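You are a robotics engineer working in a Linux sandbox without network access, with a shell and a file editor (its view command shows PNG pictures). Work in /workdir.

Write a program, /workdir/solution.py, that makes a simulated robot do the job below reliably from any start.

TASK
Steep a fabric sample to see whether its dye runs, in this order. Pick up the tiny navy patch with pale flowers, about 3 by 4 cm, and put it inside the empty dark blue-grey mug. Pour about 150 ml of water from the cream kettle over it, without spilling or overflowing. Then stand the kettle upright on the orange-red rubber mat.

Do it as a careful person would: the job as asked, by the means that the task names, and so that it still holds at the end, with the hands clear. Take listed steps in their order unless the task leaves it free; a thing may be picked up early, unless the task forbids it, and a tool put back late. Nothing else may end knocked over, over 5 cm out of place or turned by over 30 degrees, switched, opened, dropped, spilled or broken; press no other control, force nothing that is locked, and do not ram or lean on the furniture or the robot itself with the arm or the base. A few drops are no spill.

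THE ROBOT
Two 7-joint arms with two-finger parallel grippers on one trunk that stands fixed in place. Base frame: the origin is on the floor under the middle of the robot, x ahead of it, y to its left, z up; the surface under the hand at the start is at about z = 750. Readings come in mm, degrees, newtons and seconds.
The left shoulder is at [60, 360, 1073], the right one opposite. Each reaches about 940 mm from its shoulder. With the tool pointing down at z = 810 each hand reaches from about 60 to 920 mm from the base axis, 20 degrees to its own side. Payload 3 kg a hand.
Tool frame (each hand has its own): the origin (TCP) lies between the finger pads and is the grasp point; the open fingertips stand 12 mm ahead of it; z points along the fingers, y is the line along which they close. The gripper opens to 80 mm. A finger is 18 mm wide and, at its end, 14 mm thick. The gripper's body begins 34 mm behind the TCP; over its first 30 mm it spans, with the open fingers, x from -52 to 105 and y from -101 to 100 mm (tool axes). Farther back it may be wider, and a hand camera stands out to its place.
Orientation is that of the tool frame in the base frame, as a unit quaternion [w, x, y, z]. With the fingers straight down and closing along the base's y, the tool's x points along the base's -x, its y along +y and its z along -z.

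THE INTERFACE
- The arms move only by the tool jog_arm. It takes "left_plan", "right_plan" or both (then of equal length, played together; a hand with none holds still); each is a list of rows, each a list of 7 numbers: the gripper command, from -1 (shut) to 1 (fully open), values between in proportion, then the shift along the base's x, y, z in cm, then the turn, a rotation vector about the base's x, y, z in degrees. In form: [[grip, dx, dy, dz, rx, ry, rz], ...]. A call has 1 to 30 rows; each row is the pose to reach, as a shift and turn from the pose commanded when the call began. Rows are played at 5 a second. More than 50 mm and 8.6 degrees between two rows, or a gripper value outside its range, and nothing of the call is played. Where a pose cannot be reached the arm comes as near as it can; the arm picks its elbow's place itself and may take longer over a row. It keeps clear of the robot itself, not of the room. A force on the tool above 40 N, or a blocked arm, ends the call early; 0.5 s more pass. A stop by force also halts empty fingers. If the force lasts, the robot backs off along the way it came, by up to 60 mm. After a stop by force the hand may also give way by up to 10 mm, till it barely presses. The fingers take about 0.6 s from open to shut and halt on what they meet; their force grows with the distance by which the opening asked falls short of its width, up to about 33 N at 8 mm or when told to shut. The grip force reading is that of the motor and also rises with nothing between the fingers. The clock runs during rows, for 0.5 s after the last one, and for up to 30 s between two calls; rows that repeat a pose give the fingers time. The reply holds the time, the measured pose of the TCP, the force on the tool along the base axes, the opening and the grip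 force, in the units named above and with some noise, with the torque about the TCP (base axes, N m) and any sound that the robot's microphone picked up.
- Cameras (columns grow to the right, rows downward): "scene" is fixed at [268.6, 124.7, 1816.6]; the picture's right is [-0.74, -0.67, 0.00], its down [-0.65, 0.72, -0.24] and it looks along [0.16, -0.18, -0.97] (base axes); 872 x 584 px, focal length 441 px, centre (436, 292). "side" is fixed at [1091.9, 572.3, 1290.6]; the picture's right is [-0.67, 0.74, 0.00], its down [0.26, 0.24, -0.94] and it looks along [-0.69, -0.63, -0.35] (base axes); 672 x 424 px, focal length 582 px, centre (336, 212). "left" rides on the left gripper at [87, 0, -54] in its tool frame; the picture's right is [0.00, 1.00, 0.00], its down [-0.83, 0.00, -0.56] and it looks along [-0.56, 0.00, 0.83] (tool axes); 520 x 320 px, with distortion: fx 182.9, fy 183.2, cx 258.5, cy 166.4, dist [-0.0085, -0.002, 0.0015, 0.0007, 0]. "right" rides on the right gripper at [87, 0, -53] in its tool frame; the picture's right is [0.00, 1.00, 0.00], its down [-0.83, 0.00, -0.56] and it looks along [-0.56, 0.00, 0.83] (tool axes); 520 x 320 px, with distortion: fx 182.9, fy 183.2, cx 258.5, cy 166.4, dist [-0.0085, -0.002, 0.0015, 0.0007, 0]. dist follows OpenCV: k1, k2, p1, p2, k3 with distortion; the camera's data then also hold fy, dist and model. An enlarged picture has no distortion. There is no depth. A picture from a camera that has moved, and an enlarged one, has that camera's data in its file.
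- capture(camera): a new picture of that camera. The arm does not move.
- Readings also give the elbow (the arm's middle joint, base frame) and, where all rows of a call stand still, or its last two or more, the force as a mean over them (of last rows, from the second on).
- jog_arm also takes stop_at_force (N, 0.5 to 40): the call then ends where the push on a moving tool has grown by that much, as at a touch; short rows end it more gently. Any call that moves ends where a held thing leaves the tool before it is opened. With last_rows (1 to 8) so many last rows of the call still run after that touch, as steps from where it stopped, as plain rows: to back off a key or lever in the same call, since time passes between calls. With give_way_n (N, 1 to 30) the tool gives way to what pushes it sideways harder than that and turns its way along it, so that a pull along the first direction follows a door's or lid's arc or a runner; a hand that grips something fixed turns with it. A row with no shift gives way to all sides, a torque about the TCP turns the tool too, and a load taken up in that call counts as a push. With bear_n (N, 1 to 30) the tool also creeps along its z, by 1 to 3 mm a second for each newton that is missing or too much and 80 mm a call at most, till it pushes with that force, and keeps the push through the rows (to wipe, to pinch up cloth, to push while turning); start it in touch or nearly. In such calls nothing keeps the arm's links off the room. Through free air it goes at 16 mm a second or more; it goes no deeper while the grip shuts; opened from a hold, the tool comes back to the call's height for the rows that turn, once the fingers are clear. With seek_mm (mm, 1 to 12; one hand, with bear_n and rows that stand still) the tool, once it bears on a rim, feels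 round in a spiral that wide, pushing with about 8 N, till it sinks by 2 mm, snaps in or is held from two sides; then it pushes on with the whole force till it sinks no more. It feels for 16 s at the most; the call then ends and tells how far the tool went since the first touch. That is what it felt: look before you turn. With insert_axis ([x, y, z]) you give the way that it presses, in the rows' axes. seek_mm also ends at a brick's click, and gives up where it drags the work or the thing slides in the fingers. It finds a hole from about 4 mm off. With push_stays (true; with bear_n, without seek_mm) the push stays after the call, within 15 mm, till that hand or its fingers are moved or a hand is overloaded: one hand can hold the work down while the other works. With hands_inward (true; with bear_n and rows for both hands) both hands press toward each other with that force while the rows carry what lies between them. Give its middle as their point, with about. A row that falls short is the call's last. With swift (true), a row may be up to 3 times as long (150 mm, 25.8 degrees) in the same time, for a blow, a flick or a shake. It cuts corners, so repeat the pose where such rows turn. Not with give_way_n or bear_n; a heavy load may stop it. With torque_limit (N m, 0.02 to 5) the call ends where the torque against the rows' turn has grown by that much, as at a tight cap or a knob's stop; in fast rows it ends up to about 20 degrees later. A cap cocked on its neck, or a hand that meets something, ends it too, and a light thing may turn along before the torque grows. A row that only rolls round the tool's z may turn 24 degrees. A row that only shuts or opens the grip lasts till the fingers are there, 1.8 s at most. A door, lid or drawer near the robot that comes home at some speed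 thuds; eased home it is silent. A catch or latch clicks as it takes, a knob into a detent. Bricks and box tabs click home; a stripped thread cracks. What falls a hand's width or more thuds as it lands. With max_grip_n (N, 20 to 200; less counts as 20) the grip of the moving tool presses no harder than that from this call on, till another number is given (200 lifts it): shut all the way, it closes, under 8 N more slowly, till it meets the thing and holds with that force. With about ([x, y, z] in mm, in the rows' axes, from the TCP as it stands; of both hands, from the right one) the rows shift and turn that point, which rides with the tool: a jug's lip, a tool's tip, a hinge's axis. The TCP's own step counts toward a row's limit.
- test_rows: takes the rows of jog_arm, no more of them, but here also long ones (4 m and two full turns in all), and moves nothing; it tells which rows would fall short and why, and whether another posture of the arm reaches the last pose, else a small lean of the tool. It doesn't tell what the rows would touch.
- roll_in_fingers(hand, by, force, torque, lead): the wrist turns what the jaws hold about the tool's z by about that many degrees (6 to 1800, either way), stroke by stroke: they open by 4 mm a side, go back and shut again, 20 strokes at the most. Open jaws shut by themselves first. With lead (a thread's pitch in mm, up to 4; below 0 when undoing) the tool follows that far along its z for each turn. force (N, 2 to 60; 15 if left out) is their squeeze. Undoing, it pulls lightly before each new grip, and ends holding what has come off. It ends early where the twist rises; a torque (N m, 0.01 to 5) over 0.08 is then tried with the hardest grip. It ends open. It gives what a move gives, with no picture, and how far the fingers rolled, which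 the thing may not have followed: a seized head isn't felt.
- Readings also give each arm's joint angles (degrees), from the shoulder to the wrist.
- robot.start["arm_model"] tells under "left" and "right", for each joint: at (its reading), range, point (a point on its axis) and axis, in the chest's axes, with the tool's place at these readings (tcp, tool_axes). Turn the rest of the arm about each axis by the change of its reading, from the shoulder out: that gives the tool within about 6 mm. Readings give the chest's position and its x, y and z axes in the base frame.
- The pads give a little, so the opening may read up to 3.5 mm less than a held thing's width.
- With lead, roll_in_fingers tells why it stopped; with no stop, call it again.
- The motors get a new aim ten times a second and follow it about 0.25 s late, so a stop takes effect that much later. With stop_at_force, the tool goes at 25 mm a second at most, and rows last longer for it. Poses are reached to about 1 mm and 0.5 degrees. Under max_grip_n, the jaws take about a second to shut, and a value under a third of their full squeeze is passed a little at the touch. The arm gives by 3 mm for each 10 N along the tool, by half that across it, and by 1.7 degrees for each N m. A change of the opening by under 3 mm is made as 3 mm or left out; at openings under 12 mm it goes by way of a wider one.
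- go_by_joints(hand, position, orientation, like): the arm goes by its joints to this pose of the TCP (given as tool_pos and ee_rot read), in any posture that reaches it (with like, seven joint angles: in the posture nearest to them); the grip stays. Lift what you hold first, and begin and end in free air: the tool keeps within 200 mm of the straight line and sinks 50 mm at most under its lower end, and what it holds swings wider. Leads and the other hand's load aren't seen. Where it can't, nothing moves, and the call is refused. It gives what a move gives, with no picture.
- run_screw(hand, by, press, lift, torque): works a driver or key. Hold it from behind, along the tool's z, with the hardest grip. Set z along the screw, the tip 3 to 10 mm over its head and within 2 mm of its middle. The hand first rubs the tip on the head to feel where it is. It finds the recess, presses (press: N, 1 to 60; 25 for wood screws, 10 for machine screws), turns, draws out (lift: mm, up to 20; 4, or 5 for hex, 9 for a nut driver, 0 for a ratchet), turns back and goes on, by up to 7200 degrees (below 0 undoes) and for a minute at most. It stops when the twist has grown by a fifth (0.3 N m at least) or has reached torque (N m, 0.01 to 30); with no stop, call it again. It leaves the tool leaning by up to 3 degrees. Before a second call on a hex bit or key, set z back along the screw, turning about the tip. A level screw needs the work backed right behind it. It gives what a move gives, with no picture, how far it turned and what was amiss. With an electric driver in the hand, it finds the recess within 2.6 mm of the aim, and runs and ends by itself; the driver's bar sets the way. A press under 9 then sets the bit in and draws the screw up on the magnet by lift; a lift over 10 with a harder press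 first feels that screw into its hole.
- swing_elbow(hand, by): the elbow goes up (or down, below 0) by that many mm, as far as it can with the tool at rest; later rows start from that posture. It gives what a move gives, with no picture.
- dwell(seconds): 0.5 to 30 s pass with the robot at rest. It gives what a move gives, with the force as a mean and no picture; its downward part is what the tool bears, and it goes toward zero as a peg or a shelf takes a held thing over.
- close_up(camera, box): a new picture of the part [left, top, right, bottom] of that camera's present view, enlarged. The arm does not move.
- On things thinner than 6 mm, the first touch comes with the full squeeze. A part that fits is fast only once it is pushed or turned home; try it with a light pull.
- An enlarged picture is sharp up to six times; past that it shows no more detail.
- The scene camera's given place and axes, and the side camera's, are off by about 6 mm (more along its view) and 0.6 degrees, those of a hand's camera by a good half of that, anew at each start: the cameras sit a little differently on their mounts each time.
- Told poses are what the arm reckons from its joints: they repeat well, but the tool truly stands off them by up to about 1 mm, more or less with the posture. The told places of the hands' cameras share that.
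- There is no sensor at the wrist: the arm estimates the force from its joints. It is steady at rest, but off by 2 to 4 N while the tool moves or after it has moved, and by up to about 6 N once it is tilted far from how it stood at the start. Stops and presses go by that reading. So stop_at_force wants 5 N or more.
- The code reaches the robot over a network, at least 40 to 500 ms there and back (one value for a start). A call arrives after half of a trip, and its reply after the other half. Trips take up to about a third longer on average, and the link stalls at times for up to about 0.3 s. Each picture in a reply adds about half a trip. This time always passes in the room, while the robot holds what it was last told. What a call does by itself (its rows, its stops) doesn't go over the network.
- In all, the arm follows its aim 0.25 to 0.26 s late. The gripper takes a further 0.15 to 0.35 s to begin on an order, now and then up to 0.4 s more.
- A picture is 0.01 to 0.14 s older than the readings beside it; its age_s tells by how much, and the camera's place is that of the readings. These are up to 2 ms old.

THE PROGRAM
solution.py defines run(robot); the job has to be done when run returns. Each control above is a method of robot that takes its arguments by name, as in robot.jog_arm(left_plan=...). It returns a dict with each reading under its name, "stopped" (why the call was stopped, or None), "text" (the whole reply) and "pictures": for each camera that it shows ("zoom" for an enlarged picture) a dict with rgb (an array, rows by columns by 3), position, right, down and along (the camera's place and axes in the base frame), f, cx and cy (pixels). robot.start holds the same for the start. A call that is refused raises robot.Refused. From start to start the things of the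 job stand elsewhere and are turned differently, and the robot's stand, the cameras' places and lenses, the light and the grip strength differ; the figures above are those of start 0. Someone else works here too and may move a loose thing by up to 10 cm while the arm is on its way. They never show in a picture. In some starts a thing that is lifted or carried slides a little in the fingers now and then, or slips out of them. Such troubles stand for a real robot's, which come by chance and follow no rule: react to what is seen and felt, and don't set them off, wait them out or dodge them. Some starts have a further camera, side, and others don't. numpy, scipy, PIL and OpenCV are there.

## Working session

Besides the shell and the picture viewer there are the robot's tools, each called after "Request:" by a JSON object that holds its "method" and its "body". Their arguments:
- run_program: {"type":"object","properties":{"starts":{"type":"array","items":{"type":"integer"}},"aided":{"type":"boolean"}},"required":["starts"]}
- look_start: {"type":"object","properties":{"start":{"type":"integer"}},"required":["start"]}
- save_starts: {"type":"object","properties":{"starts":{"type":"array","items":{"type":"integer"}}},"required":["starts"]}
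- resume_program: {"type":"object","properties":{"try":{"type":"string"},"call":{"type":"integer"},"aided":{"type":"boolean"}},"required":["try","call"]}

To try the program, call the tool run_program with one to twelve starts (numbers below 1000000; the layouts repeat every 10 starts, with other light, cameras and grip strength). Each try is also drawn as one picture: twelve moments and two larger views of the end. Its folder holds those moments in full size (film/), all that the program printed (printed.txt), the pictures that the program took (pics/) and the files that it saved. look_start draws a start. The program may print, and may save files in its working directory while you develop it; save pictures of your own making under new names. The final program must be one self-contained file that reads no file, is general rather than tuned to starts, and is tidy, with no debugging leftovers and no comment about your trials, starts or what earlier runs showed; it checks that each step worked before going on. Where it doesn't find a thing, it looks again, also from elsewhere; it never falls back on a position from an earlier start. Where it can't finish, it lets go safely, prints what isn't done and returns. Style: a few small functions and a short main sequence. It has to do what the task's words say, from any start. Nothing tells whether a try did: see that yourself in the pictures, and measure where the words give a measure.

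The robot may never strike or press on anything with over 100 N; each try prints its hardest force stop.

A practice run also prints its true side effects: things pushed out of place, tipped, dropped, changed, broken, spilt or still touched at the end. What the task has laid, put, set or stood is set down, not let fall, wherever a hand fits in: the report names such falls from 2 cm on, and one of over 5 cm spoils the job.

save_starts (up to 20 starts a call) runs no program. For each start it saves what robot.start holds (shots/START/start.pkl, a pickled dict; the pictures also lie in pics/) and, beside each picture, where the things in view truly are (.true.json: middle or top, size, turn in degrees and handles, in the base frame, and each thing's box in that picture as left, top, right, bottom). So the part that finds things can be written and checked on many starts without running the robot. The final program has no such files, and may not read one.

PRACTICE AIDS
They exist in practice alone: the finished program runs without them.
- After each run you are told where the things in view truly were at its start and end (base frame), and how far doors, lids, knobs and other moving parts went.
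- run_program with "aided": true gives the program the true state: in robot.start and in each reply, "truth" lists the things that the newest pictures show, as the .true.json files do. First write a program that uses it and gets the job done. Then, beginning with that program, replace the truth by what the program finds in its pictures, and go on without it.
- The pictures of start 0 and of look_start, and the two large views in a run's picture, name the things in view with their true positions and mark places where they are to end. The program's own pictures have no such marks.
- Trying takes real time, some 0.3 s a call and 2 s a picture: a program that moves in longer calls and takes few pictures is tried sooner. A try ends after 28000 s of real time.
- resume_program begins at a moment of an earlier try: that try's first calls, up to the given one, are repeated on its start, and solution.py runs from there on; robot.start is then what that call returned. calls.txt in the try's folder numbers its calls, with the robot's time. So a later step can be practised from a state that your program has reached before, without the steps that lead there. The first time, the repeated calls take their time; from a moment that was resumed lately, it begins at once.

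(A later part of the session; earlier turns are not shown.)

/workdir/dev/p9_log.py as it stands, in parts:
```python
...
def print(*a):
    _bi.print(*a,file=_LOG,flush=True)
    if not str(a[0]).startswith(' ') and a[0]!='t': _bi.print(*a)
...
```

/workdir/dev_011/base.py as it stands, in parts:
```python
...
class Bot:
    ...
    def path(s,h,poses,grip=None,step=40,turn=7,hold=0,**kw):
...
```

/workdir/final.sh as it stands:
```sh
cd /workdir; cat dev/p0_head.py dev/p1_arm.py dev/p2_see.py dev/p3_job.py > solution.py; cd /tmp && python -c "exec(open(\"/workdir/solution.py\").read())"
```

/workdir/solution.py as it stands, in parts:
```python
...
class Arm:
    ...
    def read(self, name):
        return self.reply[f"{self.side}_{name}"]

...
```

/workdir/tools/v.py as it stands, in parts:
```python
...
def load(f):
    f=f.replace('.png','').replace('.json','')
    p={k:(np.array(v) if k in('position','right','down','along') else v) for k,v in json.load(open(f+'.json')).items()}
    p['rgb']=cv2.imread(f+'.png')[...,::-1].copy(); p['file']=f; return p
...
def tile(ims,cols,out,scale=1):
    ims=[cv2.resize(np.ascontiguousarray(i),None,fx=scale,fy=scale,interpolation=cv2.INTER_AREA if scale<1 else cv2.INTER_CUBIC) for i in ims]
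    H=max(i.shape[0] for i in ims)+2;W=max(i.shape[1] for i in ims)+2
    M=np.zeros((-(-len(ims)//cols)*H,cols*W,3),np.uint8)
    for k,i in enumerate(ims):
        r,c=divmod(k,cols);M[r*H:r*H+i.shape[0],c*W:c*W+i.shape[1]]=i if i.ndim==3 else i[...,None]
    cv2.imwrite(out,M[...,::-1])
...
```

Request:
{"method": "run_program", "body": {"starts": [50,51,52,53,54,55,56,57,58,59]}}

```text
start 50: the program ran to its end; ended at 234 s after 169 calls; force stops 1, the hardest at 40 N; side effects: none; picture: runs/023_start50/film.png
truly, at the start (base frame, mm): navy floral patch middle [519.0, -230.0, 753.0], its own corners [[530.0, -249.0, 752.0], [510.0, -248.0, 751.0], [507.0, -234.0, 754.0], [527.0, -248.0, 753.0]], 63% lying open; grey mug middle [787.0, -143.0, 801.0], turned -80.0 degrees; kettle middle [390.0, 260.0, 848.0], turned 120.0 degrees; iron rest top [370.0, -60.0, 756.0], turned -90.0 degrees; kettle lid middle [404.0, 236.0, 949.0], turned to -0.0 degrees (shut 0.0, open 82.0); glue brush middle [764.0, 141.0, 828.0], turned -148.0 degrees; black pen middle [756.0, 134.0, 821.0], turned -146.0 degrees; thick grey marker middle [772.0, 149.0, 818.0], turned -146.0 degrees; white fabric pen middle [783.0, 163.0, 818.0], turned -146.0 degrees; pen cup middle [783.0, 136.0, 820.0], turned -160.0 degrees; black pen middle [767.0, 115.0, 814.0], turned -146.0 degrees; grey marker middle [789.0, 141.0, 819.0], turned -146.0 degrees; glue brush middle [794.0, 119.0, 828.0], turned -146.0 degrees; white fineliner middle [794.0, 159.0, 813.0], turned -147.0 degrees; kettle switch middle [461.0, 329.0, 772.0], turned to -0.0 degrees (shut 0.0, open 14.0); grey brush pen middle [789.0, 110.0, 816.0], turned -146.0 degrees
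truly, at the end (base frame, mm): navy floral patch middle [778.0, -125.0, 763.0], its own corners [[795.0, -135.0, 763.0], [792.0, -135.0, 757.0], [779.0, -129.0, 757.0], [788.0, -140.0, 765.0]], 42% lying open; grey mug middle [787.0, -143.0, 801.0], turned -80.0 degrees; kettle middle [388.0, -89.0, 854.0], turned -66.0 degrees; iron rest top [370.0, -60.0, 756.0], turned -90.0 degrees
truly, parts that move: kettle lid turns from 0 (shut) to 82 (open) degrees: -0 at the start, -0 to -0 on the way, -0 at the end; kettle switch turns from 0 (shut) to 14 (open) degrees: -0 at the start, -0 to -0 on the way, 0 at the end
The mug holds about 154 ml.
Done.

start 51: the program ran to its end; ended at 235 s after 150 calls; force stops 0; side effects: none; picture: runs/023_start51/film.png
truly, at the start (base frame, mm): navy floral patch middle [520.0, -280.0, 753.0], its own corners [[530.0, -299.0, 752.0], [510.0, -298.0, 751.0], [507.0, -283.0, 754.0], [527.0, -298.0, 753.0]], 63% lying open; grey mug middle [787.0, -193.0, 801.0], turned -80.0 degrees; kettle middle [420.0, 192.0, 848.0], turned -105.0 degrees; iron rest top [370.0, -110.0, 756.0], turned -90.0 degrees; kettle lid middle [428.0, 219.0, 949.0], turned to -0.0 degrees (shut 0.0, open 82.0); glue brush middle [764.0, 92.0, 828.0], turned -148.0 degrees; black pen middle [756.0, 84.0, 821.0], turned -146.0 degrees; thick grey marker middle [772.0, 99.0, 818.0], turned -146.0 degrees; black pen middle [767.0, 65.0, 814.0], turned -146.0 degrees; white fabric pen middle [783.0, 114.0, 818.0], turned -146.0 degrees; pen cup middle [783.0, 86.0, 820.0], turned -160.0 degrees; glue brush middle [794.0, 69.0, 828.0], turned -146.0 degrees; grey marker middle [788.0, 91.0, 819.0], turned -146.0 degrees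; grey brush pen middle [789.0, 60.0, 816.0], turned -146.0 degrees; white fineliner middle [794.0, 109.0, 813.0], turned -147.0 degrees; green felt pen middle [806.0, 72.0, 817.0], turned -146.0 degrees
truly, at the end (base frame, mm): navy floral patch middle [774.0, -165.0, 775.0], its own corners [[778.0, -156.0, 757.0], [772.0, -159.0, 757.0], [769.0, -166.0, 769.0], [781.0, -168.0, 758.0]], 23% lying open; grey mug middle [787.0, -193.0, 801.0], turned -80.0 degrees; kettle middle [388.0, -133.0, 854.0], turned -66.0 degrees; iron rest top [370.0, -110.0, 756.0], turned -90.0 degrees
truly, parts that move: kettle lid turns from 0 (shut) to 82 (open) degrees: -0 at the start, -0 to -0 on the way, -0 at the end; kettle switch turns from 0 (shut) to 14 (open) degrees: -0 at the start, -0 to -0 on the way, 0 at the end
The mug holds about 144 ml.
Done.

start 52: the program ran to its end; ended at 243 s after 158 calls; force stops 0; side effects: none; picture: runs/023_start52/film.png
truly, at the start (base frame, mm): navy floral patch middle [520.0, -280.0, 753.0], its own corners [[530.0, -299.0, 752.0], [510.0, -298.0, 751.0], [507.0, -283.0, 754.0], [527.0, -298.0, 753.0]], 63% lying open; grey mug middle [787.0, -193.0, 801.0], turned -80.0 degrees; kettle middle [416.0, 235.0, 848.0], turned 64.0 degrees; iron rest top [370.0, -110.0, 756.0], turned -90.0 degrees; kettle lid middle [403.0, 210.0, 949.0], turned to -0.0 degrees (shut 0.0, open 82.0); glue brush middle [764.0, 92.0, 828.0], turned -148.0 degrees; black pen middle [756.0, 84.0, 821.0], turned -146.0 degrees; kettle switch middle [513.0, 215.0, 772.0], turned to -0.0 degrees (shut 0.0, open 14.0); thick grey marker middle [772.0, 99.0, 818.0], turned -146.0 degrees; black pen middle [767.0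, 65.0, 814.0], turned -146.0 degrees; white fabric pen middle [783.0, 114.0, 818.0], turned -146.0 degrees; pen cup middle [783.0, 86.0, 820.0], turned -160.0 degrees; glue brush middle [794.0, 69.0, 828.0], turned -146.0 degrees; grey marker middle [788.0, 91.0, 819.0], turned -146.0 degrees; grey brush pen middle [789.0, 60.0, 816.0], turned -146.0 degrees; white fineliner middle [794.0, 109.0, 813.0], turned -147.0 degrees
truly, at the end (base frame, mm): navy floral patch middle [787.0, -173.0, 764.0], its own corners [[804.0, -184.0, 763.0], [797.0, -187.0, 757.0], [788.0, -178.0, 759.0], [797.0, -189.0, 769.0]], 42% lying open; grey mug middle [787.0, -193.0, 801.0], turned -80.0 degrees; kettle middle [387.0, -138.0, 854.0], turned -66.0 degrees; iron rest top [370.0, -110.0, 756.0], turned -90.0 degrees
truly, parts that move: kettle lid turns from 0 (shut) to 82 (open) degrees: -0 at the start, -0 to -0 on the way, -0 at the end; kettle switch turns from 0 (shut) to 14 (open) degrees: -0 at the start, -0 to -0 on the way, 0 at the end
The mug holds about 146 ml.
Done.

start 53: the program ran to its end; ended at 206 s after 155 calls; force stops 0; side effects: none; picture: runs/023_start53/film.png
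truly, at the start (base frame, mm): navy floral patch middle [520.0, -230.0, 753.0], its own corners [[530.0, -249.0, 752.0], [510.0, -248.0, 751.0], [507.0, -233.0, 754.0], [527.0, -248.0, 753.0]], 63% lying open; grey mug middle [787.0, -143.0, 801.0], turned -80.0 degrees; kettle middle [376.0, 339.0, 848.0], turned 180.0 degrees; iron rest top [370.0, -60.0, 756.0], turned -90.0 degrees; kettle lid middle [404.0, 338.0, 949.0], turned to -0.0 degrees (shut 0.0, open 82.0); glue brush middle [764.0, 142.0, 828.0], turned -148.0 degrees; black pen middle [756.0, 134.0, 821.0], turned -146.0 degrees; thick grey marker middle [772.0, 149.0, 818.0], turned -146.0 degrees; white fabric pen middle [783.0, 164.0, 818.0], turned -146.0 degrees; pen cup middle [783.0, 136.0, 820.0], turned -160.0 degrees; grey marker middle [788.0, 141.0, 819.0], turned -146.0 degrees; blue mountain fabric middle [697.0, -227.0, 755.0], its own corners [[766.0, -301.0, 751.0], [661.0, -329.0, 751.0], [630.0, -154.0, 760.0], [768.0, -294.0, 760.0]], 28% lying open; glue brush middle [794.0, 119.0, 828.0], turned -146.0 degrees; black pen middle [767.0, 115.0, 814.0], turned -146.0 degrees; white fineliner middle [794.0, 159.0, 813.0], turned -147.0 degrees; grey brush pen middle [789.0, 110.0, 816.0], turned -146.0 degrees
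truly, at the end (base frame, mm): navy floral patch middle [791.0, -131.0, 763.0], its own corners [[782.0, -113.0, 765.0], [780.0, -116.0, 759.0], [786.0, -128.0, 758.0], [791.0, -113.0, 762.0]], 43% lying open; grey mug middle [787.0, -143.0, 801.0], turned -80.0 degrees; kettle middle [383.0, -83.0, 854.0], turned -66.0 degrees; iron rest top [370.0, -60.0, 756.0], turned -90.0 degrees
truly, parts that move: kettle lid turns from 0 (shut) to 82 (open) degrees: -0 at the start, -0 to -0 on the way, -0 at the end; kettle switch turns from 0 (shut) to 14 (open) degrees: -0 at the start, -0 to -0 on the way, 0 at the end
The mug holds about 143 ml.
Done.

start 54: the program ran to its end; ended at 220 s after 160 calls; force stops 0; side effects: none; picture: runs/023_start54/film.png
truly, at the start (base frame, mm): navy floral patch middle [519.0, -230.0, 753.0], its own corners [[530.0, -249.0, 752.0], [510.0, -248.0, 751.0], [507.0, -234.0, 754.0], [527.0, -248.0, 753.0]], 63% lying open; grey mug middle [787.0, -143.0, 801.0], turned -80.0 degrees; kettle middle [356.0, 338.0, 848.0], turned -167.0 degrees; iron rest top [370.0, -60.0, 756.0], turned -90.0 degrees; glue brush middle [764.0, 141.0, 828.0], turned -148.0 degrees; black pen middle [756.0, 134.0, 821.0], turned -146.0 degrees; thick grey marker middle [772.0, 149.0, 818.0], turned -146.0 degrees; white fabric pen middle [783.0, 163.0, 818.0], turned -146.0 degrees; pen cup middle [783.0, 136.0, 820.0], turned -160.0 degrees; glue brush middle [794.0, 119.0, 828.0], turned -146.0 degrees; grey marker middle [789.0, 141.0, 819.0], turned -146.0 degrees; black pen middle [767.0, 115.0, 814.0], turned -146.0 degrees; white fineliner middle [794.0, 159.0, 813.0], turned -147.0 degrees; grey brush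 pen middle [789.0, 110.0, 816.0], turned -146.0 degrees; kettle lid middle [383.0, 344.0, 949.0], turned to -0.0 degrees (shut 0.0, open 82.0); black pen middle [809.0, 143.0, 815.0], turned -146.0 degrees
truly, at the end (base frame, mm): navy floral patch middle [783.0, -122.0, 763.0], its own corners [[802.0, -128.0, 763.0], [799.0, -129.0, 757.0], [786.0, -125.0, 757.0], [795.0, -137.0, 766.0]], 46% lying open; grey mug middle [787.0, -143.0, 801.0], turned -80.0 degrees; kettle middle [392.0, -80.0, 854.0], turned -66.0 degrees; iron rest top [370.0, -60.0, 756.0], turned -90.0 degrees
truly, parts that move: kettle lid turns from 0 (shut) to 82 (open) degrees: -0 at the start, -0 to -0 on the way, -0 at the end; kettle switch turns from 0 (shut) to 14 (open) degrees: -0 at the start, -0 to -0 on the way, 0 at the end
The mug holds about 144 ml.
Done.

start 55: the program ran to its end; ended at 228 s after 160 calls; force stops 0; side effects: none; picture: runs/023_start55/film.png
truly, at the start (base frame, mm): navy floral patch middle [520.0, -230.0, 753.0], its own corners [[530.0, -249.0, 752.0], [510.0, -248.0, 751.0], [507.0, -233.0, 754.0], [527.0, -248.0, 753.0]], 63% lying open; grey mug middle [787.0, -143.0, 801.0], turned -80.0 degrees; kettle middle [373.0, 355.0, 848.0], turned -178.0 degrees; iron rest top [370.0, -60.0, 756.0], turned -90.0 degrees; kettle lid middle [401.0, 355.0, 949.0], turned to -0.0 degrees (shut 0.0, open 82.0); glue brush middle [764.0, 142.0, 828.0], turned -148.0 degrees; black pen middle [756.0, 134.0, 821.0], turned -146.0 degrees; white fabric pen middle [783.0, 164.0, 818.0], turned -146.0 degrees; thick grey marker middle [772.0, 149.0, 818.0], turned -146.0 degrees; grey marker middle [788.0, 141.0, 819.0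], turned -146.0 degrees; pen cup middle [783.0, 136.0, 820.0], turned -160.0 degrees; glue brush middle [794.0, 119.0, 828.0], turned -146.0 degrees; white fineliner middle [794.0, 159.0, 813.0], turned -147.0 degrees; black pen middle [767.0, 115.0, 814.0], turned -146.0 degrees; black pen middle [809.0, 144.0, 815.0], turned -146.0 degrees; grey brush pen middle [789.0, 110.0, 816.0], turned -146.0 degrees
truly, at the end (base frame, mm): navy floral patch middle [781.0, -127.0, 763.0], its own corners [[798.0, -137.0, 763.0], [795.0, -138.0, 757.0], [783.0, -131.0, 757.0], [790.0, -144.0, 765.0]], 46% lying open; grey mug middle [787.0, -143.0, 801.0], turned -80.0 degrees; kettle middle [384.0, -87.0, 854.0], turned -65.0 degrees; iron rest top [370.0, -60.0, 756.0], turned -90.0 degrees
truly, parts that move: kettle lid turns from 0 (shut) to 82 (open) degrees: -0 at the start, -0 to -0 on the way, -0 at the end; kettle switch turns from 0 (shut) to 14 (open) degrees: -0 at the start, -0 to -0 on the way, 0 at the end
The mug holds about 143 ml.
Done.

start 56: the program ran to its end; ended at 188 s after 136 calls; force stops 0; side effects: none; picture: runs/023_start56/film.png
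truly, at the start (base frame, mm): navy floral patch middle [520.0, -180.0, 753.0], its own corners [[530.0, -199.0, 752.0], [510.0, -198.0, 751.0], [507.0, -184.0, 754.0], [527.0, -198.0, 753.0]], 63% lying open; grey mug middle [787.0, -93.0, 801.0], turned -80.0 degrees; kettle middle [432.0, 338.0, 848.0], turned -101.0 degrees; iron rest top [370.0, -10.0, 756.0], turned -90.0 degrees; kettle lid middle [438.0, 365.0, 949.0], turned to -0.0 degrees (shut 0.0, open 82.0); glue brush middle [764.0, 191.0, 828.0], turned -148.0 degrees; black pen middle [756.0, 184.0, 821.0], turned -146.0 degrees; thick grey marker middle [772.0, 199.0, 818.0], turned -146.0 degrees; glue brush middle [794.0, 169.0, 828.0], turned -146.0 degrees; black pen middle [767.0, 165.0, 814.0], turned -146.0 degrees; white fabric pen middle [783.0, 213.0, 818.0], turned -146.0 degrees; pen cup middle [783.0, 186.0, 820.0], turned -160.0 degrees; grey marker middle [789.0, 191.0, 819.0], turned -146.0 degrees; grey brush pen middle [789.0, 160.0, 816.0], turned -146.0 degrees; white fineliner middle [794.0, 209.0, 813.0], turned -147.0 degrees; green felt pen middle [806.0, 172.0, 817.0], turned -146.0 degrees
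truly, at the end (base frame, mm): navy floral patch middle [791.0, -69.0, 763.0], its own corners [[808.0, -78.0, 758.0], [801.0, -85.0, 760.0], [792.0, -75.0, 761.0], [807.0, -78.0, 768.0]], 35% lying open; grey mug middle [787.0, -93.0, 801.0], turned -80.0 degrees; kettle middle [383.0, -25.0, 854.0], turned -66.0 degrees; iron rest top [370.0, -10.0, 756.0], turned -90.0 degrees
truly, parts that move: kettle lid turns from 0 (shut) to 82 (open) degrees: -0 at the start, -0 to -0 on the way, -0 at the end; kettle switch turns from 0 (shut) to 14 (open) degrees: -0 at the start, -0 to -0 on the way, 0 at the end
The mug holds about 157 ml.
Done.

start 57: the program ran to its end; ended at 218 s after 152 calls; force stops 0; side effects: none; picture: runs/023_start57/film.png
truly, at the start (base frame, mm): navy floral patch middle [520.0, -180.0, 753.0], its own corners [[530.0, -199.0, 752.0], [510.0, -198.0, 751.0], [507.0, -184.0, 754.0], [527.0, -198.0, 753.0]], 63% lying open; grey mug middle [787.0, -93.0, 801.0], turned -80.0 degrees; kettle middle [426.0, 308.0, 848.0], turned -114.0 degrees; iron rest top [370.0, -10.0, 756.0], turned -90.0 degrees; kettle lid middle [438.0, 333.0, 949.0], turned to -0.0 degrees (shut 0.0, open 82.0); glue brush middle [764.0, 191.0, 828.0], turned -148.0 degrees; black pen middle [756.0, 184.0, 821.0], turned -146.0 degrees; blue mountain fabric middle [697.0, -177.0, 755.0], its own corners [[766.0, -251.0, 751.0], [661.0, -280.0, 751.0], [630.0, -104.0, 760.0], [768.0, -244.0, 760.0]], 28% lying open; thick grey marker middle [772.0, 199.0, 818.0], turned -146.0 degrees; white fabric pen middle [783.0, 213.0, 818.0], turned -146.0 degrees; glue brush middle [794.0, 169.0, 828.0], turned -146.0 degrees; pen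 cup middle [783.0, 186.0, 820.0], turned -160.0 degrees; grey marker middle [789.0, 191.0, 819.0], turned -146.0 degrees; black pen middle [767.0, 165.0, 814.0], turned -146.0 degrees; white fineliner middle [794.0, 209.0, 813.0], turned -147.0 degrees; grey brush pen middle [789.0, 160.0, 816.0], turned -146.0 degrees
truly, at the end (base frame, mm): navy floral patch middle [786.0, -69.0, 765.0], its own corners [[803.0, -81.0, 764.0], [794.0, -86.0, 759.0], [786.0, -75.0, 760.0], [795.0, -85.0, 771.0]], 39% lying open; grey mug middle [787.0, -93.0, 801.0], turned -80.0 degrees; kettle middle [387.0, -40.0, 854.0], turned -65.0 degrees; iron rest top [370.0, -10.0, 756.0], turned -90.0 degrees
truly, parts that move: kettle lid turns from 0 (shut) to 82 (open) degrees: -0 at the start, -0 to -0 on the way, -0 at the end; kettle switch turns from 0 (shut) to 14 (open) degrees: -0 at the start, -0 to -0 on the way, 0 at the end
The mug holds about 155 ml.
Done.

start 58: the program ran to its end; ended at 233 s after 152 calls; force stops 0; side effects: none; picture: runs/023_start58/film.png
truly, at the start (base frame, mm): navy floral patch middle [519.0, -230.0, 753.0], its own corners [[530.0, -249.0, 752.0], [510.0, -248.0, 751.0], [507.0, -234.0, 754.0], [527.0, -248.0, 753.0]], 63% lying open; grey mug middle [787.0, -143.0, 801.0], turned -80.0 degrees; kettle middle [327.0, 200.0, 848.0], turned -167.0 degrees; iron rest top [370.0, -60.0, 756.0], turned -90.0 degrees; kettle lid middle [355.0, 206.0, 949.0], turned to -0.0 degrees (shut 0.0, open 82.0); glue brush middle [764.0, 141.0, 828.0], turned -148.0 degrees; black pen middle [756.0, 134.0, 821.0], turned -146.0 degrees; silicone iron rest middle [370.0, -60.0, 753.0], turned -90.0 degrees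; thick grey marker middle [772.0, 149.0, 818.0], turned -146.0 degrees; white fabric pen middle [783.0, 163.0, 818.0], turned -146.0 degrees; blue mountain fabric middle [697.0, -227.0, 755.0], its own corners [[766.0, -301.0, 751.0], [661.0, -330.0, 751.0], [630.0, -154.0, 760.0], [768.0, -294.0, 760.0]], 28% lying open; black pen middle [767.0, 115.0, 814.0], turned -146.0 degrees; pen cup middle [783.0, 136.0, 820.0], turned -160.0 degrees; glue brush middle [794.0, 119.0, 828.0], turned -146.0 degrees; grey marker middle [789.0, 141.0, 819.0], turned -146.0 degrees; white fineliner middle [794.0, 159.0, 813.0], turned -147.0 degrees
truly, at the end (base frame, mm): navy floral patch middle [778.0, -127.0, 763.0], its own corners [[795.0, -116.0, 763.0], [794.0, -119.0, 757.0], [782.0, -127.0, 757.0], [797.0, -127.0, 766.0]], 43% lying open; grey mug middle [787.0, -143.0, 801.0], turned -80.0 degrees; kettle middle [385.0, -84.0, 854.0], turned -66.0 degrees; iron rest top [370.0, -60.0, 756.0], turned -90.0 degrees
truly, parts that move: kettle lid turns from 0 (shut) to 82 (open) degrees: -0 at the start, -0 to -0 on the way, -0 at the end; kettle switch turns from 0 (shut) to 14 (open) degrees: -0 at the start, -0 to -0 on the way, 0 at the end
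The mug holds about 147 ml.
Done.

start 59: the program ran to its end; ended at 231 s after 153 calls; force stops 0; side effects: none; picture: runs/023_start59/film.png
truly, at the start (base frame, mm): navy floral patch middle [520.0, -180.0, 753.0], its own corners [[530.0, -199.0, 752.0], [510.0, -198.0, 751.0], [507.0, -184.0, 754.0], [527.0, -198.0, 753.0]], 63% lying open; grey mug middle [787.0, -93.0, 801.0], turned -80.0 degrees; kettle middle [321.0, 371.0, 848.0], turned -7.0 degrees; iron rest top [370.0, -10.0, 756.0], turned -90.0 degrees; glue brush middle [764.0, 191.0, 828.0], turned -148.0 degrees; black pen middle [756.0, 184.0, 821.0], turned -146.0 degrees; thick grey marker middle [772.0, 199.0, 818.0], turned -146.0 degrees; black pen middle [767.0, 165.0, 814.0], turned -146.0 degrees; white fabric pen middle [783.0, 213.0, 818.0], turned -146.0 degrees; pen cup middle [783.0, 186.0, 820.0], turned -160.0 degrees; glue brush middle [794.0, 169.0, 828.0], turned -146.0 degrees; grey marker middle [789.0, 191.0, 819.0], turned -146.0 degrees; grey brush pen middle [789.0, 160.0, 816.0], turned -146.0 degrees; white fineliner middle [794.0, 209.0, 813.0], turned -147.0 degrees; green felt pen middle [806.0, 172.0, 817.0], turned -146.0 degrees; black pen middle [809.0, 193.0, 815.0], turned -146.0 degrees
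truly, at the end (base frame, mm): navy floral patch middle [785.0, -73.0, 765.0], its own corners [[800.0, -85.0, 763.0], [792.0, -89.0, 759.0], [784.0, -78.0, 760.0], [794.0, -88.0, 771.0]], 38% lying open; grey mug middle [787.0, -93.0, 801.0], turned -80.0 degrees; kettle middle [387.0, -33.0, 854.0], turned -66.0 degrees; iron rest top [370.0, -10.0, 756.0], turned -90.0 degrees
truly, parts that move: kettle lid turns from 0 (shut) to 82 (open) degrees: -0 at the start, -0 to -0 on the way, -0 at the end; kettle switch turns from 0 (shut) to 14 (open) degrees: -0 at the start, -0 to -0 on the way, 0 at the end
The mug holds about 144 ml.
Done.
```

```bash
cd /workdir; cp solution.py /workdir/dev/solution_023.py; grep -n -i 'limit\|stop' runs/023_start50/calls.txt | cut -c1-260 | head; sed -n 1,3p runs/023_start50/calls.txt | cut -c1-300; cat > /tmp/a.py <<'EOF'
exec(open('/workdir/tools/v.py').read())
import sys
ims=[];ims2=[]
for d in sorted(glob.glob('/workdir/runs/%s_*'%sys.argv[1])):
    fs=sorted(glob.glob(d+'/pics/*.png'),key=lambda f:int(os.path.basename(f).split('_')[0]))
    z=[f for f in fs if 'zoom' in f][-1]; ims.append(cv2.resize(load(z)['rgb'][:,100:420],(260,260),interpolation=cv2.INTER_AREA))
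    l=load([f for f in fs if 'left' in f][-1]); ims2.append(cv2.resize(l['rgb'][60:240,170:350],(260,260),interpolation=cv2.INTER_CUBIC))
n=(len(ims)+1)//2
tile(ims+ims2,n,'view/a.png')
EOF
cp /tmp/a.py tools/ends.py; python tools/ends.py 023
```

```text
1 2.0 s go_by_joints
2 4.1 s go_by_joints
3 4.2 s capture
```

View /workdir/view/a.png

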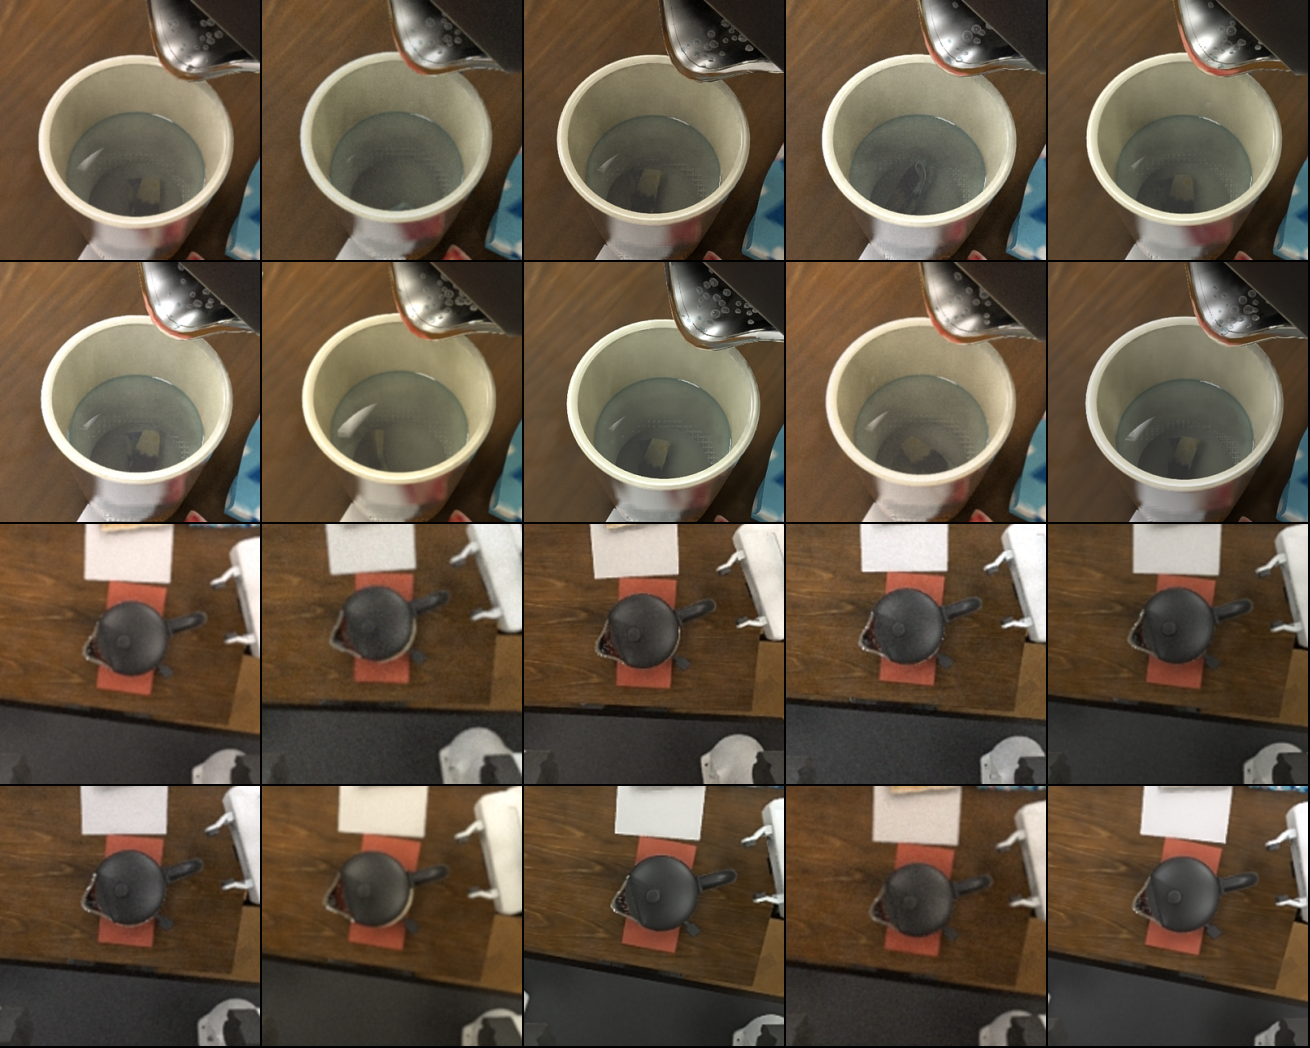

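View /workdir/runs/023_start50/film.png

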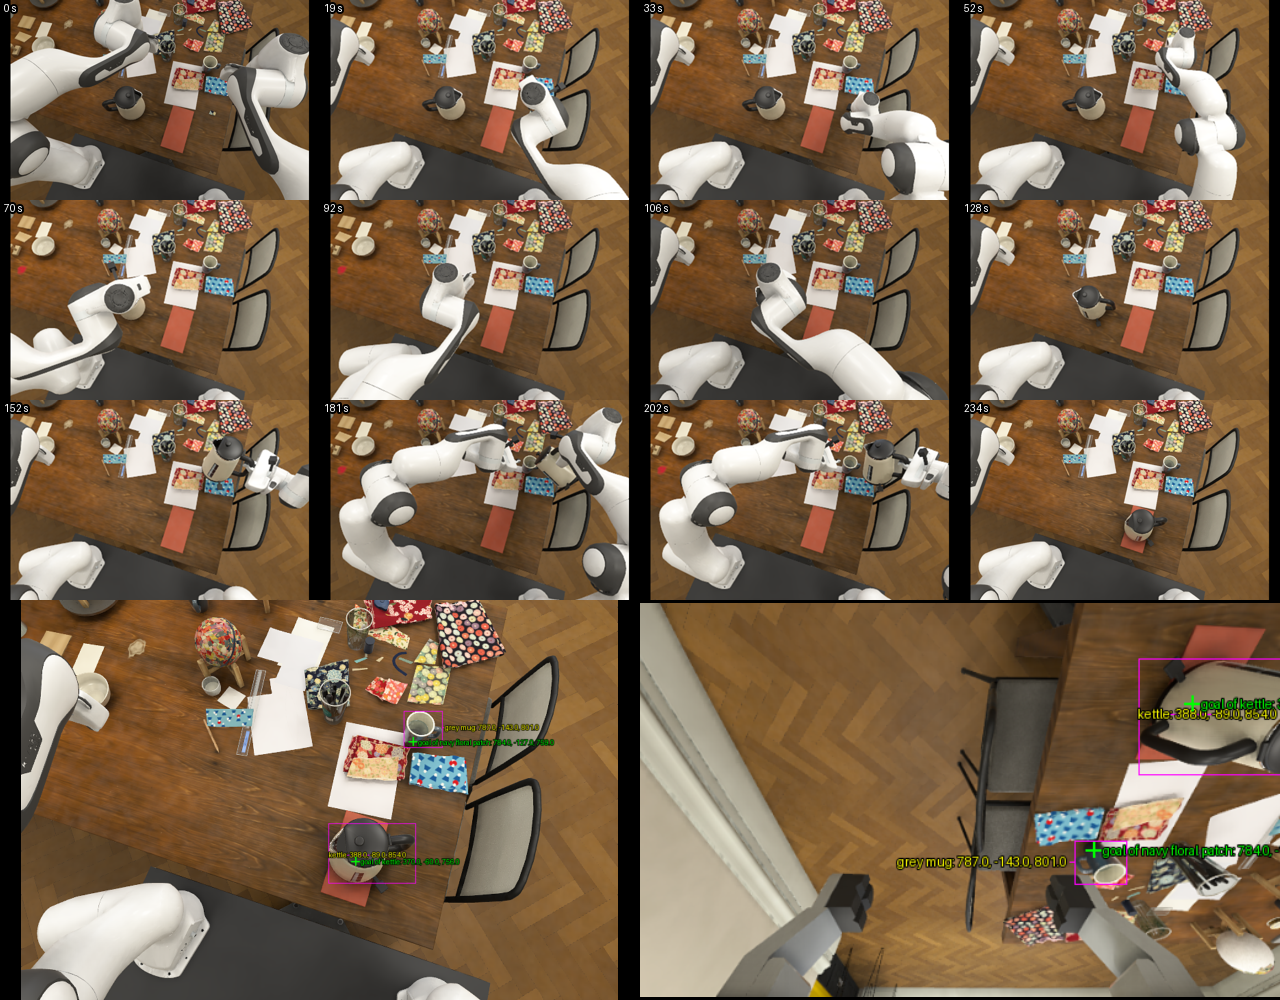

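```bash
cd /workdir; for s in 50 55; do sed -n 10,75p runs/023_start$s/calls.txt | awk '{printf "%s:%s:%.1f ", $1, substr($4,1,2), $2-p; p=$2}'; echo; echo; done; cat > solution.py <<'EOF'
def run(robot):
    print(robot.start["text"][-700:])
EOF
```

```text
10:go:19.0 11:te:0.1 12:jo:1.1 13:cl:0.1 14:jo:2.0 15:go:1.6 16:te:0.1 17:jo:1.2 18:ca:0.1 19:jo:2.4 20:jo:5.4 21:jo:0.9 22:jo:2.0 23:jo:1.0 24:jo:2.4 25:go:3.1 26:te:0.1 27:jo:1.4 28:ca:0.1 29:jo:2.6 30:jo:2.4 31:jo:0.9 32:jo:1.4 33:jo:1.0 34:jo:1.5 35:jo:1.2 36:jo:1.6 37:jo:1.1 38:go:1.4 39:ca:0.1 40:cl:1.7 41:go:0.9 42:ca:0.1 43:jo:2.8 44:go:2.6 45:go:2.8 46:ca:0.1 47:go:3.0 48:te:0.1 49:jo:1.2 50:ca:0.2 51:jo:1.4 52:jo:2.5 53:jo:1.8 54:jo:5.4 55:jo:1.9 56:jo:2.4 57:jo:1.4 58:go:4.7 59:ca:0.1 60:go:3.7 61:go:3.9 62:te:0.2 63:jo:1.6 64:ca:0.1 65:jo:1.5 66:jo:2.4 67:jo:1.9 68:jo:2.4 69:jo:2.5 70:jo:1.4 71:go:3.2 72:go:2.8 73:ca:0.1 74:go:3.6 75:jo:1.2 

10:go:20.9 11:te:0.2 12:jo:1.2 13:cl:0.2 14:jo:2.1 15:go:1.7 16:te:0.2 17:jo:1.3 18:ca:0.1 19:jo:2.3 20:jo:5.4 21:jo:0.9 22:jo:2.6 23:jo:1.1 24:jo:2.3 25:go:3.1 26:te:0.3 27:jo:1.4 28:ca:0.2 29:jo:2.8 30:jo:2.5 31:jo:0.9 32:jo:1.5 33:jo:1.0 34:jo:1.5 35:jo:1.3 36:jo:1.5 37:jo:1.2 38:go:1.7 39:ca:0.2 40:cl:1.8 41:go:1.1 42:ca:0.2 43:jo:2.7 44:go:2.8 45:go:2.5 46:ca:0.2 47:go:3.6 48:go:3.8 49:te:0.2 50:jo:1.7 51:ca:0.2 52:jo:1.4 53:jo:2.5 54:jo:1.9 55:jo:5.3 56:jo:2.5 57:jo:1.6 58:go:3.1 59:go:2.4 60:ca:0.2 61:go:3.9 62:jo:1.3 63:go:3.2 64:jo:0.9 65:ca:0.2 66:jo:2.8 67:ca:0.2 68:jo:1.7 69:jo:3.1 70:jo:1.9 71:jo:1.9 72:ca:0.1 73:jo:2.8 74:jo:5.7 75:jo:2.7 
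```

Request:
{"method": "resume_program", "body": {"try": "023_start50", "call": 19}}

```text
start 50: the program ran to its end; ended at 28 s after 0 calls; force stops 0; side effects: none; picture: runs/024_start50/film.png
truly, at the start (base frame, mm): navy floral patch middle [519.0, -230.0, 753.0], its own corners [[530.0, -249.0, 752.0], [510.0, -248.0, 751.0], [507.0, -234.0, 754.0], [527.0, -248.0, 753.0]], 63% lying open; grey mug middle [787.0, -143.0, 801.0], turned -80.0 degrees; kettle middle [390.0, 260.0, 848.0], turned 120.0 degrees; iron rest top [370.0, -60.0, 756.0], turned -90.0 degrees; kettle lid middle [404.0, 236.0, 949.0], turned to -0.0 degrees (shut 0.0, open 82.0); glue brush middle [764.0, 141.0, 828.0], turned -148.0 degrees; black pen middle [756.0, 134.0, 821.0], turned -146.0 degrees; thick grey marker middle [772.0, 149.0, 818.0], turned -146.0 degrees; white fabric pen middle [783.0, 163.0, 818.0], turned -146.0 degrees; pen cup middle [783.0, 136.0, 820.0], turned -160.0 degrees; black pen middle [767.0, 115.0, 814.0], turned -146.0 degrees; grey marker middle [789.0, 141.0, 819.0], turned -146.0 degrees; glue brush middle [794.0, 119.0, 828.0], turned -146.0 degrees; white fineliner middle [794.0, 159.0, 813.0], turned -147.0 degrees; kettle switch middle [461.0, 329.0, 772.0], turned to -0.0 degrees (shut 0.0, open 14.0); grey brush pen middle [789.0, 110.0, 816.0], turned -146.0 degrees
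truly, at the end (base frame, mm): navy floral patch middle [519.0, -230.0, 753.0], its own corners [[530.0, -249.0, 752.0], [510.0, -248.0, 751.0], [507.0, -234.0, 754.0], [527.0, -248.0, 753.0]], 63% lying open; grey mug middle [787.0, -143.0, 801.0], turned -80.0 degrees; kettle middle [390.0, 260.0, 848.0], turned 120.0 degrees; iron rest top [370.0, -60.0, 756.0], turned -90.0 degrees; blue mountain fabric middle [697.0, -227.0, 755.0], its own corners [[766.0, -301.0, 751.0], [661.0, -330.0, 751.0], [630.0, -154.0, 760.0], [768.0, -294.0, 760.0]], 28% lying open; silicone iron rest middle [370.0, -60.0, 753.0], turned -90.0 degrees; orange floral fabric middle [644.0, -35.0, 765.0], its own corners [[707.0, -101.0, 761.0], [629.0, -113.0, 763.0], [605.0, -27.0, 764.0], [706.0, -100.0, 763.0]], 58% lying open; sheet of paper middle [644.0, -20.0, 750.0], its own corners [[779.0, 90.0, 750.0], [490.0, 61.0, 750.0], [509.0, -130.0, 750.0], [797.0, -101.0, 750.0]], 100% lying open; red floral fabric middle [682.0, -40.0, 761.0], its own corners [[743.0, -111.0, 763.0], [648.0, -130.0, 759.0], [617.0, 35.0, 766.0], [743.0, -106.0, 765.0]], 56% lying open; crimson fabric middle [684.0, -36.0, 755.0], its own corners [[612.0, 51.0, 751.0], [637.0, -126.0, 751.0], [640.0, -133.0, 758.0], [616.0, 44.0, 759.0]], 30% lying open; mesh-backed chair middle [558.0, -271.0, 431.0], turned 180.0 degrees; kettle lid middle [404.0, 236.0, 949.0], turned to -0.0 degrees (shut 0.0, open 82.0); black pen middle [767.0, 115.0, 814.0], turned -146.0 degrees; grey brush pen middle [789.0, 110.0, 816.0], turned -146.0 degrees; black pen middle [756.0, 134.0, 821.0], turned -146.0 degrees; glue brush middle [794.0, 119.0, 828.0], turned -146.0 degrees
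truly, parts that move: kettle lid turns from 0 (shut) to 82 (open) degrees: -0 at the start, -0 to -0 on the way, -0 at the end; kettle switch turns from 0 (shut) to 14 (open) degrees: -0 at the start, -0 to -0 on the way, -0 at the end
0, 0.0]
left_wrist_force: [-1.2, 1.4, -0.1]
left_ft_torque: [-0.06, -0.22, -0.02]
left_grip_width: 80.1
left_gripper_force: 0.0
left_joint angles: [-28.9, -34.7, -0.3, 132.9, -0.3, 82.0, -29.0]
left_elbow: [-37.9, 305.9, 1380.1]
right_tool_pos: [518.9, -232.3, 774.2]
right_ee_rot: [0.0, -0.666, 0.746, 0.0]
right_wrist_force: [0.1, -1.8, 1.2]
right_ft_torque: [0.23, -0.09, 0.04]
right_grip_width: 49.9
right_gripper_force: 0.0
right_joint angles: [7.6, 24.3, 6.4, 140.0, -9.4, 16.0, -61.1]
right_elbow: [262.2, -324.0, 1327.0]
right joints allow a turn about the tool's z of: [230.0, -190.0]
chest position: [-0.2, 0.1, 1072.8]
chest axes: [[1.0, 0.0, 0.0001], [0.0, 1.0, 0.0], [-0.0001, 0.0, 1.0]]
```

Request:
{"method": "resume_program", "body": {"try": "023_start50", "call": 68}}

```text
start 50: the program ran to its end; ended at 114 s after 0 calls; force stops 0; side effects: kettle is still touched; picture: runs/025_start50/film.png
truly, at the start (base frame, mm): navy floral patch middle [519.0, -230.0, 753.0], its own corners [[530.0, -249.0, 752.0], [510.0, -248.0, 751.0], [507.0, -234.0, 754.0], [527.0, -248.0, 753.0]], 63% lying open; grey mug middle [787.0, -143.0, 801.0], turned -80.0 degrees; kettle middle [390.0, 260.0, 848.0], turned 120.0 degrees; iron rest top [370.0, -60.0, 756.0], turned -90.0 degrees; kettle lid middle [404.0, 236.0, 949.0], turned to -0.0 degrees (shut 0.0, open 82.0); glue brush middle [764.0, 141.0, 828.0], turned -148.0 degrees; black pen middle [756.0, 134.0, 821.0], turned -146.0 degrees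; thick grey marker middle [772.0, 149.0, 818.0], turned -146.0 degrees; white fabric pen middle [783.0, 163.0, 818.0], turned -146.0 degrees; pen cup middle [783.0, 136.0, 820.0], turned -160.0 degrees; black pen middle [767.0, 115.0, 814.0], turned -146.0 degrees; grey marker middle [789.0, 141.0, 819.0], turned -146.0 degrees; glue brush middle [794.0, 119.0, 828.0], turned -146.0 degrees; white fineliner middle [794.0, 159.0, 813.0], turned -147.0 degrees; kettle switch middle [461.0, 329.0, 772.0], turned to -0.0 degrees (shut 0.0, open 14.0); grey brush pen middle [789.0, 110.0, 816.0], turned -146.0 degrees
truly, at the end (base frame, mm): navy floral patch middle [779.0, -124.0, 764.0], its own corners [[796.0, -134.0, 763.0], [792.0, -135.0, 757.0], [780.0, -128.0, 758.0], [790.0, -139.0, 767.0]], 43% lying open; grey mug middle [787.0, -143.0, 801.0], turned -80.0 degrees; kettle middle [415.0, 195.0, 848.0], turned -83.0 degrees; iron rest top [370.0, -60.0, 756.0], turned -90.0 degrees; kettle lid middle [412.0, 223.0, 949.0], turned to -0.0 degrees (shut 0.0, open 82.0); kettle switch middle [322.0, 160.0, 772.0], turned to 0.0 degrees (shut 0.0, open 14.0); silicone iron rest middle [370.0, -60.0, 753.0], turned -90.0 degrees; sheet of paper middle [644.0, -20.0, 750.0], its own corners [[779.0, 90.0, 750.0], [490.0, 61.0, 750.0], [509.0, -130.0, 750.0], [797.0, -101.0, 750.0]], 100% lying open; orange floral fabric middle [644.0, -35.0, 765.0], its own corners [[707.0, -101.0, 761.0], [629.0, -113.0, 763.0], [605.0, -27.0, 764.0], [706.0, -100.0, 763.0]], 58% lying open; black pen middle [756.0, 134.0, 821.0], turned -146.0 degrees; glue brush middle [764.0, 141.0, 828.0], turned -148.0 degrees; red floral fabric middle [682.0, -40.0, 761.0], its own corners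 [[743.0, -111.0, 763.0], [648.0, -130.0, 759.0], [617.0, 35.0, 766.0], [743.0, -106.0, 765.0]], 56% lying open; crimson fabric middle [684.0, -36.0, 755.0], its own corners [[612.0, 51.0, 751.0], [637.0, -126.0, 751.0], [640.0, -133.0, 758.0], [616.0, 44.0, 759.0]], 30% lying open; black pen middle [767.0, 115.0, 814.0], turned -146.0 degrees; thick grey marker middle [772.0, 149.0, 818.0], turned -146.0 degrees; pen cup middle [783.0, 136.0, 820.0], turned -160.0 degrees
truly, parts that move: kettle lid turns from 0 (shut) to 82 (open) degrees: -0 at the start, -0 to -0 on the way, -0 at the end; kettle switch turns from 0 (shut) to 14 (open) degrees: -0 at the start, -0 to -0 on the way, 0 at the end
eft_wrist_force: [0.1, 1.9, -1.4]
left_ft_torque: [-0.2, -0.16, -0.01]
left_grip_width: 80.1
left_gripper_force: 0.0
left_joint angles: [-29.0, -34.8, -0.3, 132.9, -0.1, 82.0, -29.2]
left_elbow: [-39.0, 306.2, 1380.0]
right_tool_pos: [421.8, 141.9, 934.5]
right_ee_rot: [0.002, 0.75, -0.662, 0.001]
right_wrist_force: [2.5, -0.5, -4.8]
right_ft_torque: [0.0, 0.26, -0.07]
right_grip_width: 23.9
right_gripper_force: 31.8
right_joint angles: [50.3, 21.2, 4.2, 110.9, -2.1, 48.1, -41.5]
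right_elbow: [177.1, -208.9, 1338.0]
right joints allow a turn about the tool's z of: [170.0, -200.0]
chest position: [-0.0, 0.2, 1072.8]
chest axes: [[1.0, 0.0, -0.0001], [0.0, 1.0, -0.0001], [0.0001, 0.0001, 1.0]]
```

```bash
cd /workdir; sh final.sh; sed -n 75,110p runs/023_start50/calls.txt | awk '{printf "%s:%s:%.1f ", $1, substr($4,1,2), $2-p; p=$2}'; echo; grep -h 'turn_kettle' runs/012_start40/log.txt | cut -c1-170 | sed 's/pour_water>take_kettle>face_kettle>//'
```

```text
75:jo:128.9 76:go:3.3 77:jo:0.9 78:ca:0.1 79:jo:1.8 80:ca:0.1 81:jo:1.5 82:jo:3.0 83:jo:1.6 84:jo:2.6 85:ca:0.1 86:jo:2.7 87:jo:5.7 88:jo:1.6 89:go:3.4 90:ca:0.1 91:jo:5.9 92:cl:0.1 93:jo:1.1 94:cl:0.1 95:jo:1.0 96:cl:0.1 97:jo:0.9 98:cl:0.1 99:jo:0.9 100:cl:0.2 101:jo:1.0 102:cl:0.1 103:jo:0.9 104:cl:0.1 105:jo:1.0 106:cl:0.2 107:jo:0.9 108:cl:0.1 109:jo:1.0 110:cl:0.1 
47 74.9 turn_kettle>travel>swing l [358, 303, 1049] F [0, 0, -1] w 79.9 q [24, -46, -12, 162, -10, 64, -40]
48 test turn_kettle every row is in reach
49 76.4 turn_kettle>grip l [358, 303, 1050] F [0, 0, -1] w 79.9 q [24, -46, -12, 161, -10, 64, -40]
50 pic 10 left turn_kettle>kettle_stands None
51 78.0 turn_kettle l [358, 303, 980] F [0, 0, -1] w 79.9 q [23, -39, -14, 168, -12, 50, -40]
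52 80.5 turn_kettle l [358, 303, 934] F [-1, 0, -1] w 79.9 q [23, -32, -15, 172, -12, 40, -40]
53 82.6 turn_kettle>grip l [358, 304, 934] F [1, 2, 0] w 23.8 q [23, -32, -15, 172, -12, 40, -39]
54 88.1 turn_kettle l [343, 170, 934] F [0, -2, -5] w 23.8 q [51, -24, -20, 165, -13, 38, 90]
55 89.8 turn_kettle l [372, 151, 935] F [1, -2, -6] w 23.8 q [49, -17, -16, 159, -8, 37, 109]
56 92.5 turn_kettle>grip l [372, 151, 935] F [0, 0, -2] w 79.9 q [49, -17, -16, 159, -8, 37, 109]
57 94.0 turn_kettle>rise l [371, 152, 1050] F [1, -2, -2] w 79.9 q [48, -30, -14, 151, -8, 59, 110]
60 103.7 take_kettle>face_kettle>turn_kettle>use>park>travel>swing l [380, 540, 1200] F [0, -1, -2] w 79.9 q [-29, -35, 0, 133, 0, 82, -29]
61 107.1 turn_kettle>travel>swing r [366, 149, 1050] F [1, -1, 0] w 37.7 q [59, 9, 0, 110, 0, 61, -11]
62 test turn_kettle every row is in reach
63 109.0 turn_kettle>grip r [366, 149, 1050] F [0, -1, 0] w 79.6 q [59, 9, 0, 110, 0, 61, -11]
64 pic 12 right turn_kettle>kettle_stands None
65 110.7 turn_kettle r [366, 149, 980] F [2, -1, 1] w 79.6 q [59, 14, 0, 115, 0, 52, -11]
66 113.2 turn_kettle r [365, 149, 934] F [0, 0, 1] w 79.6 q [58, 17, 1, 117, 0, 46, -11]
67 115.1 turn_kettle>grip r [367, 148, 934] F [4, 1, 1] w 23.8 q [58, 17, 1, 117, 0, 46, -11]
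68 117.6 turn_kettle r [405, 145, 934] F [2, 1, -3] w 23.8 q [54, 20, 1, 113, 0, 48, -41]
69 119.9 turn_kettle>grip r [405, 145, 934] F [0, -1, 1] w 79.9 q [54, 20, 1, 112, 0, 48, -41]
70 121.4 turn_kettle>rise r [405, 144, 1050] F [0, 1, 0] w 79.9 q [54, 12, 2, 106, -1, 62, -42]
```

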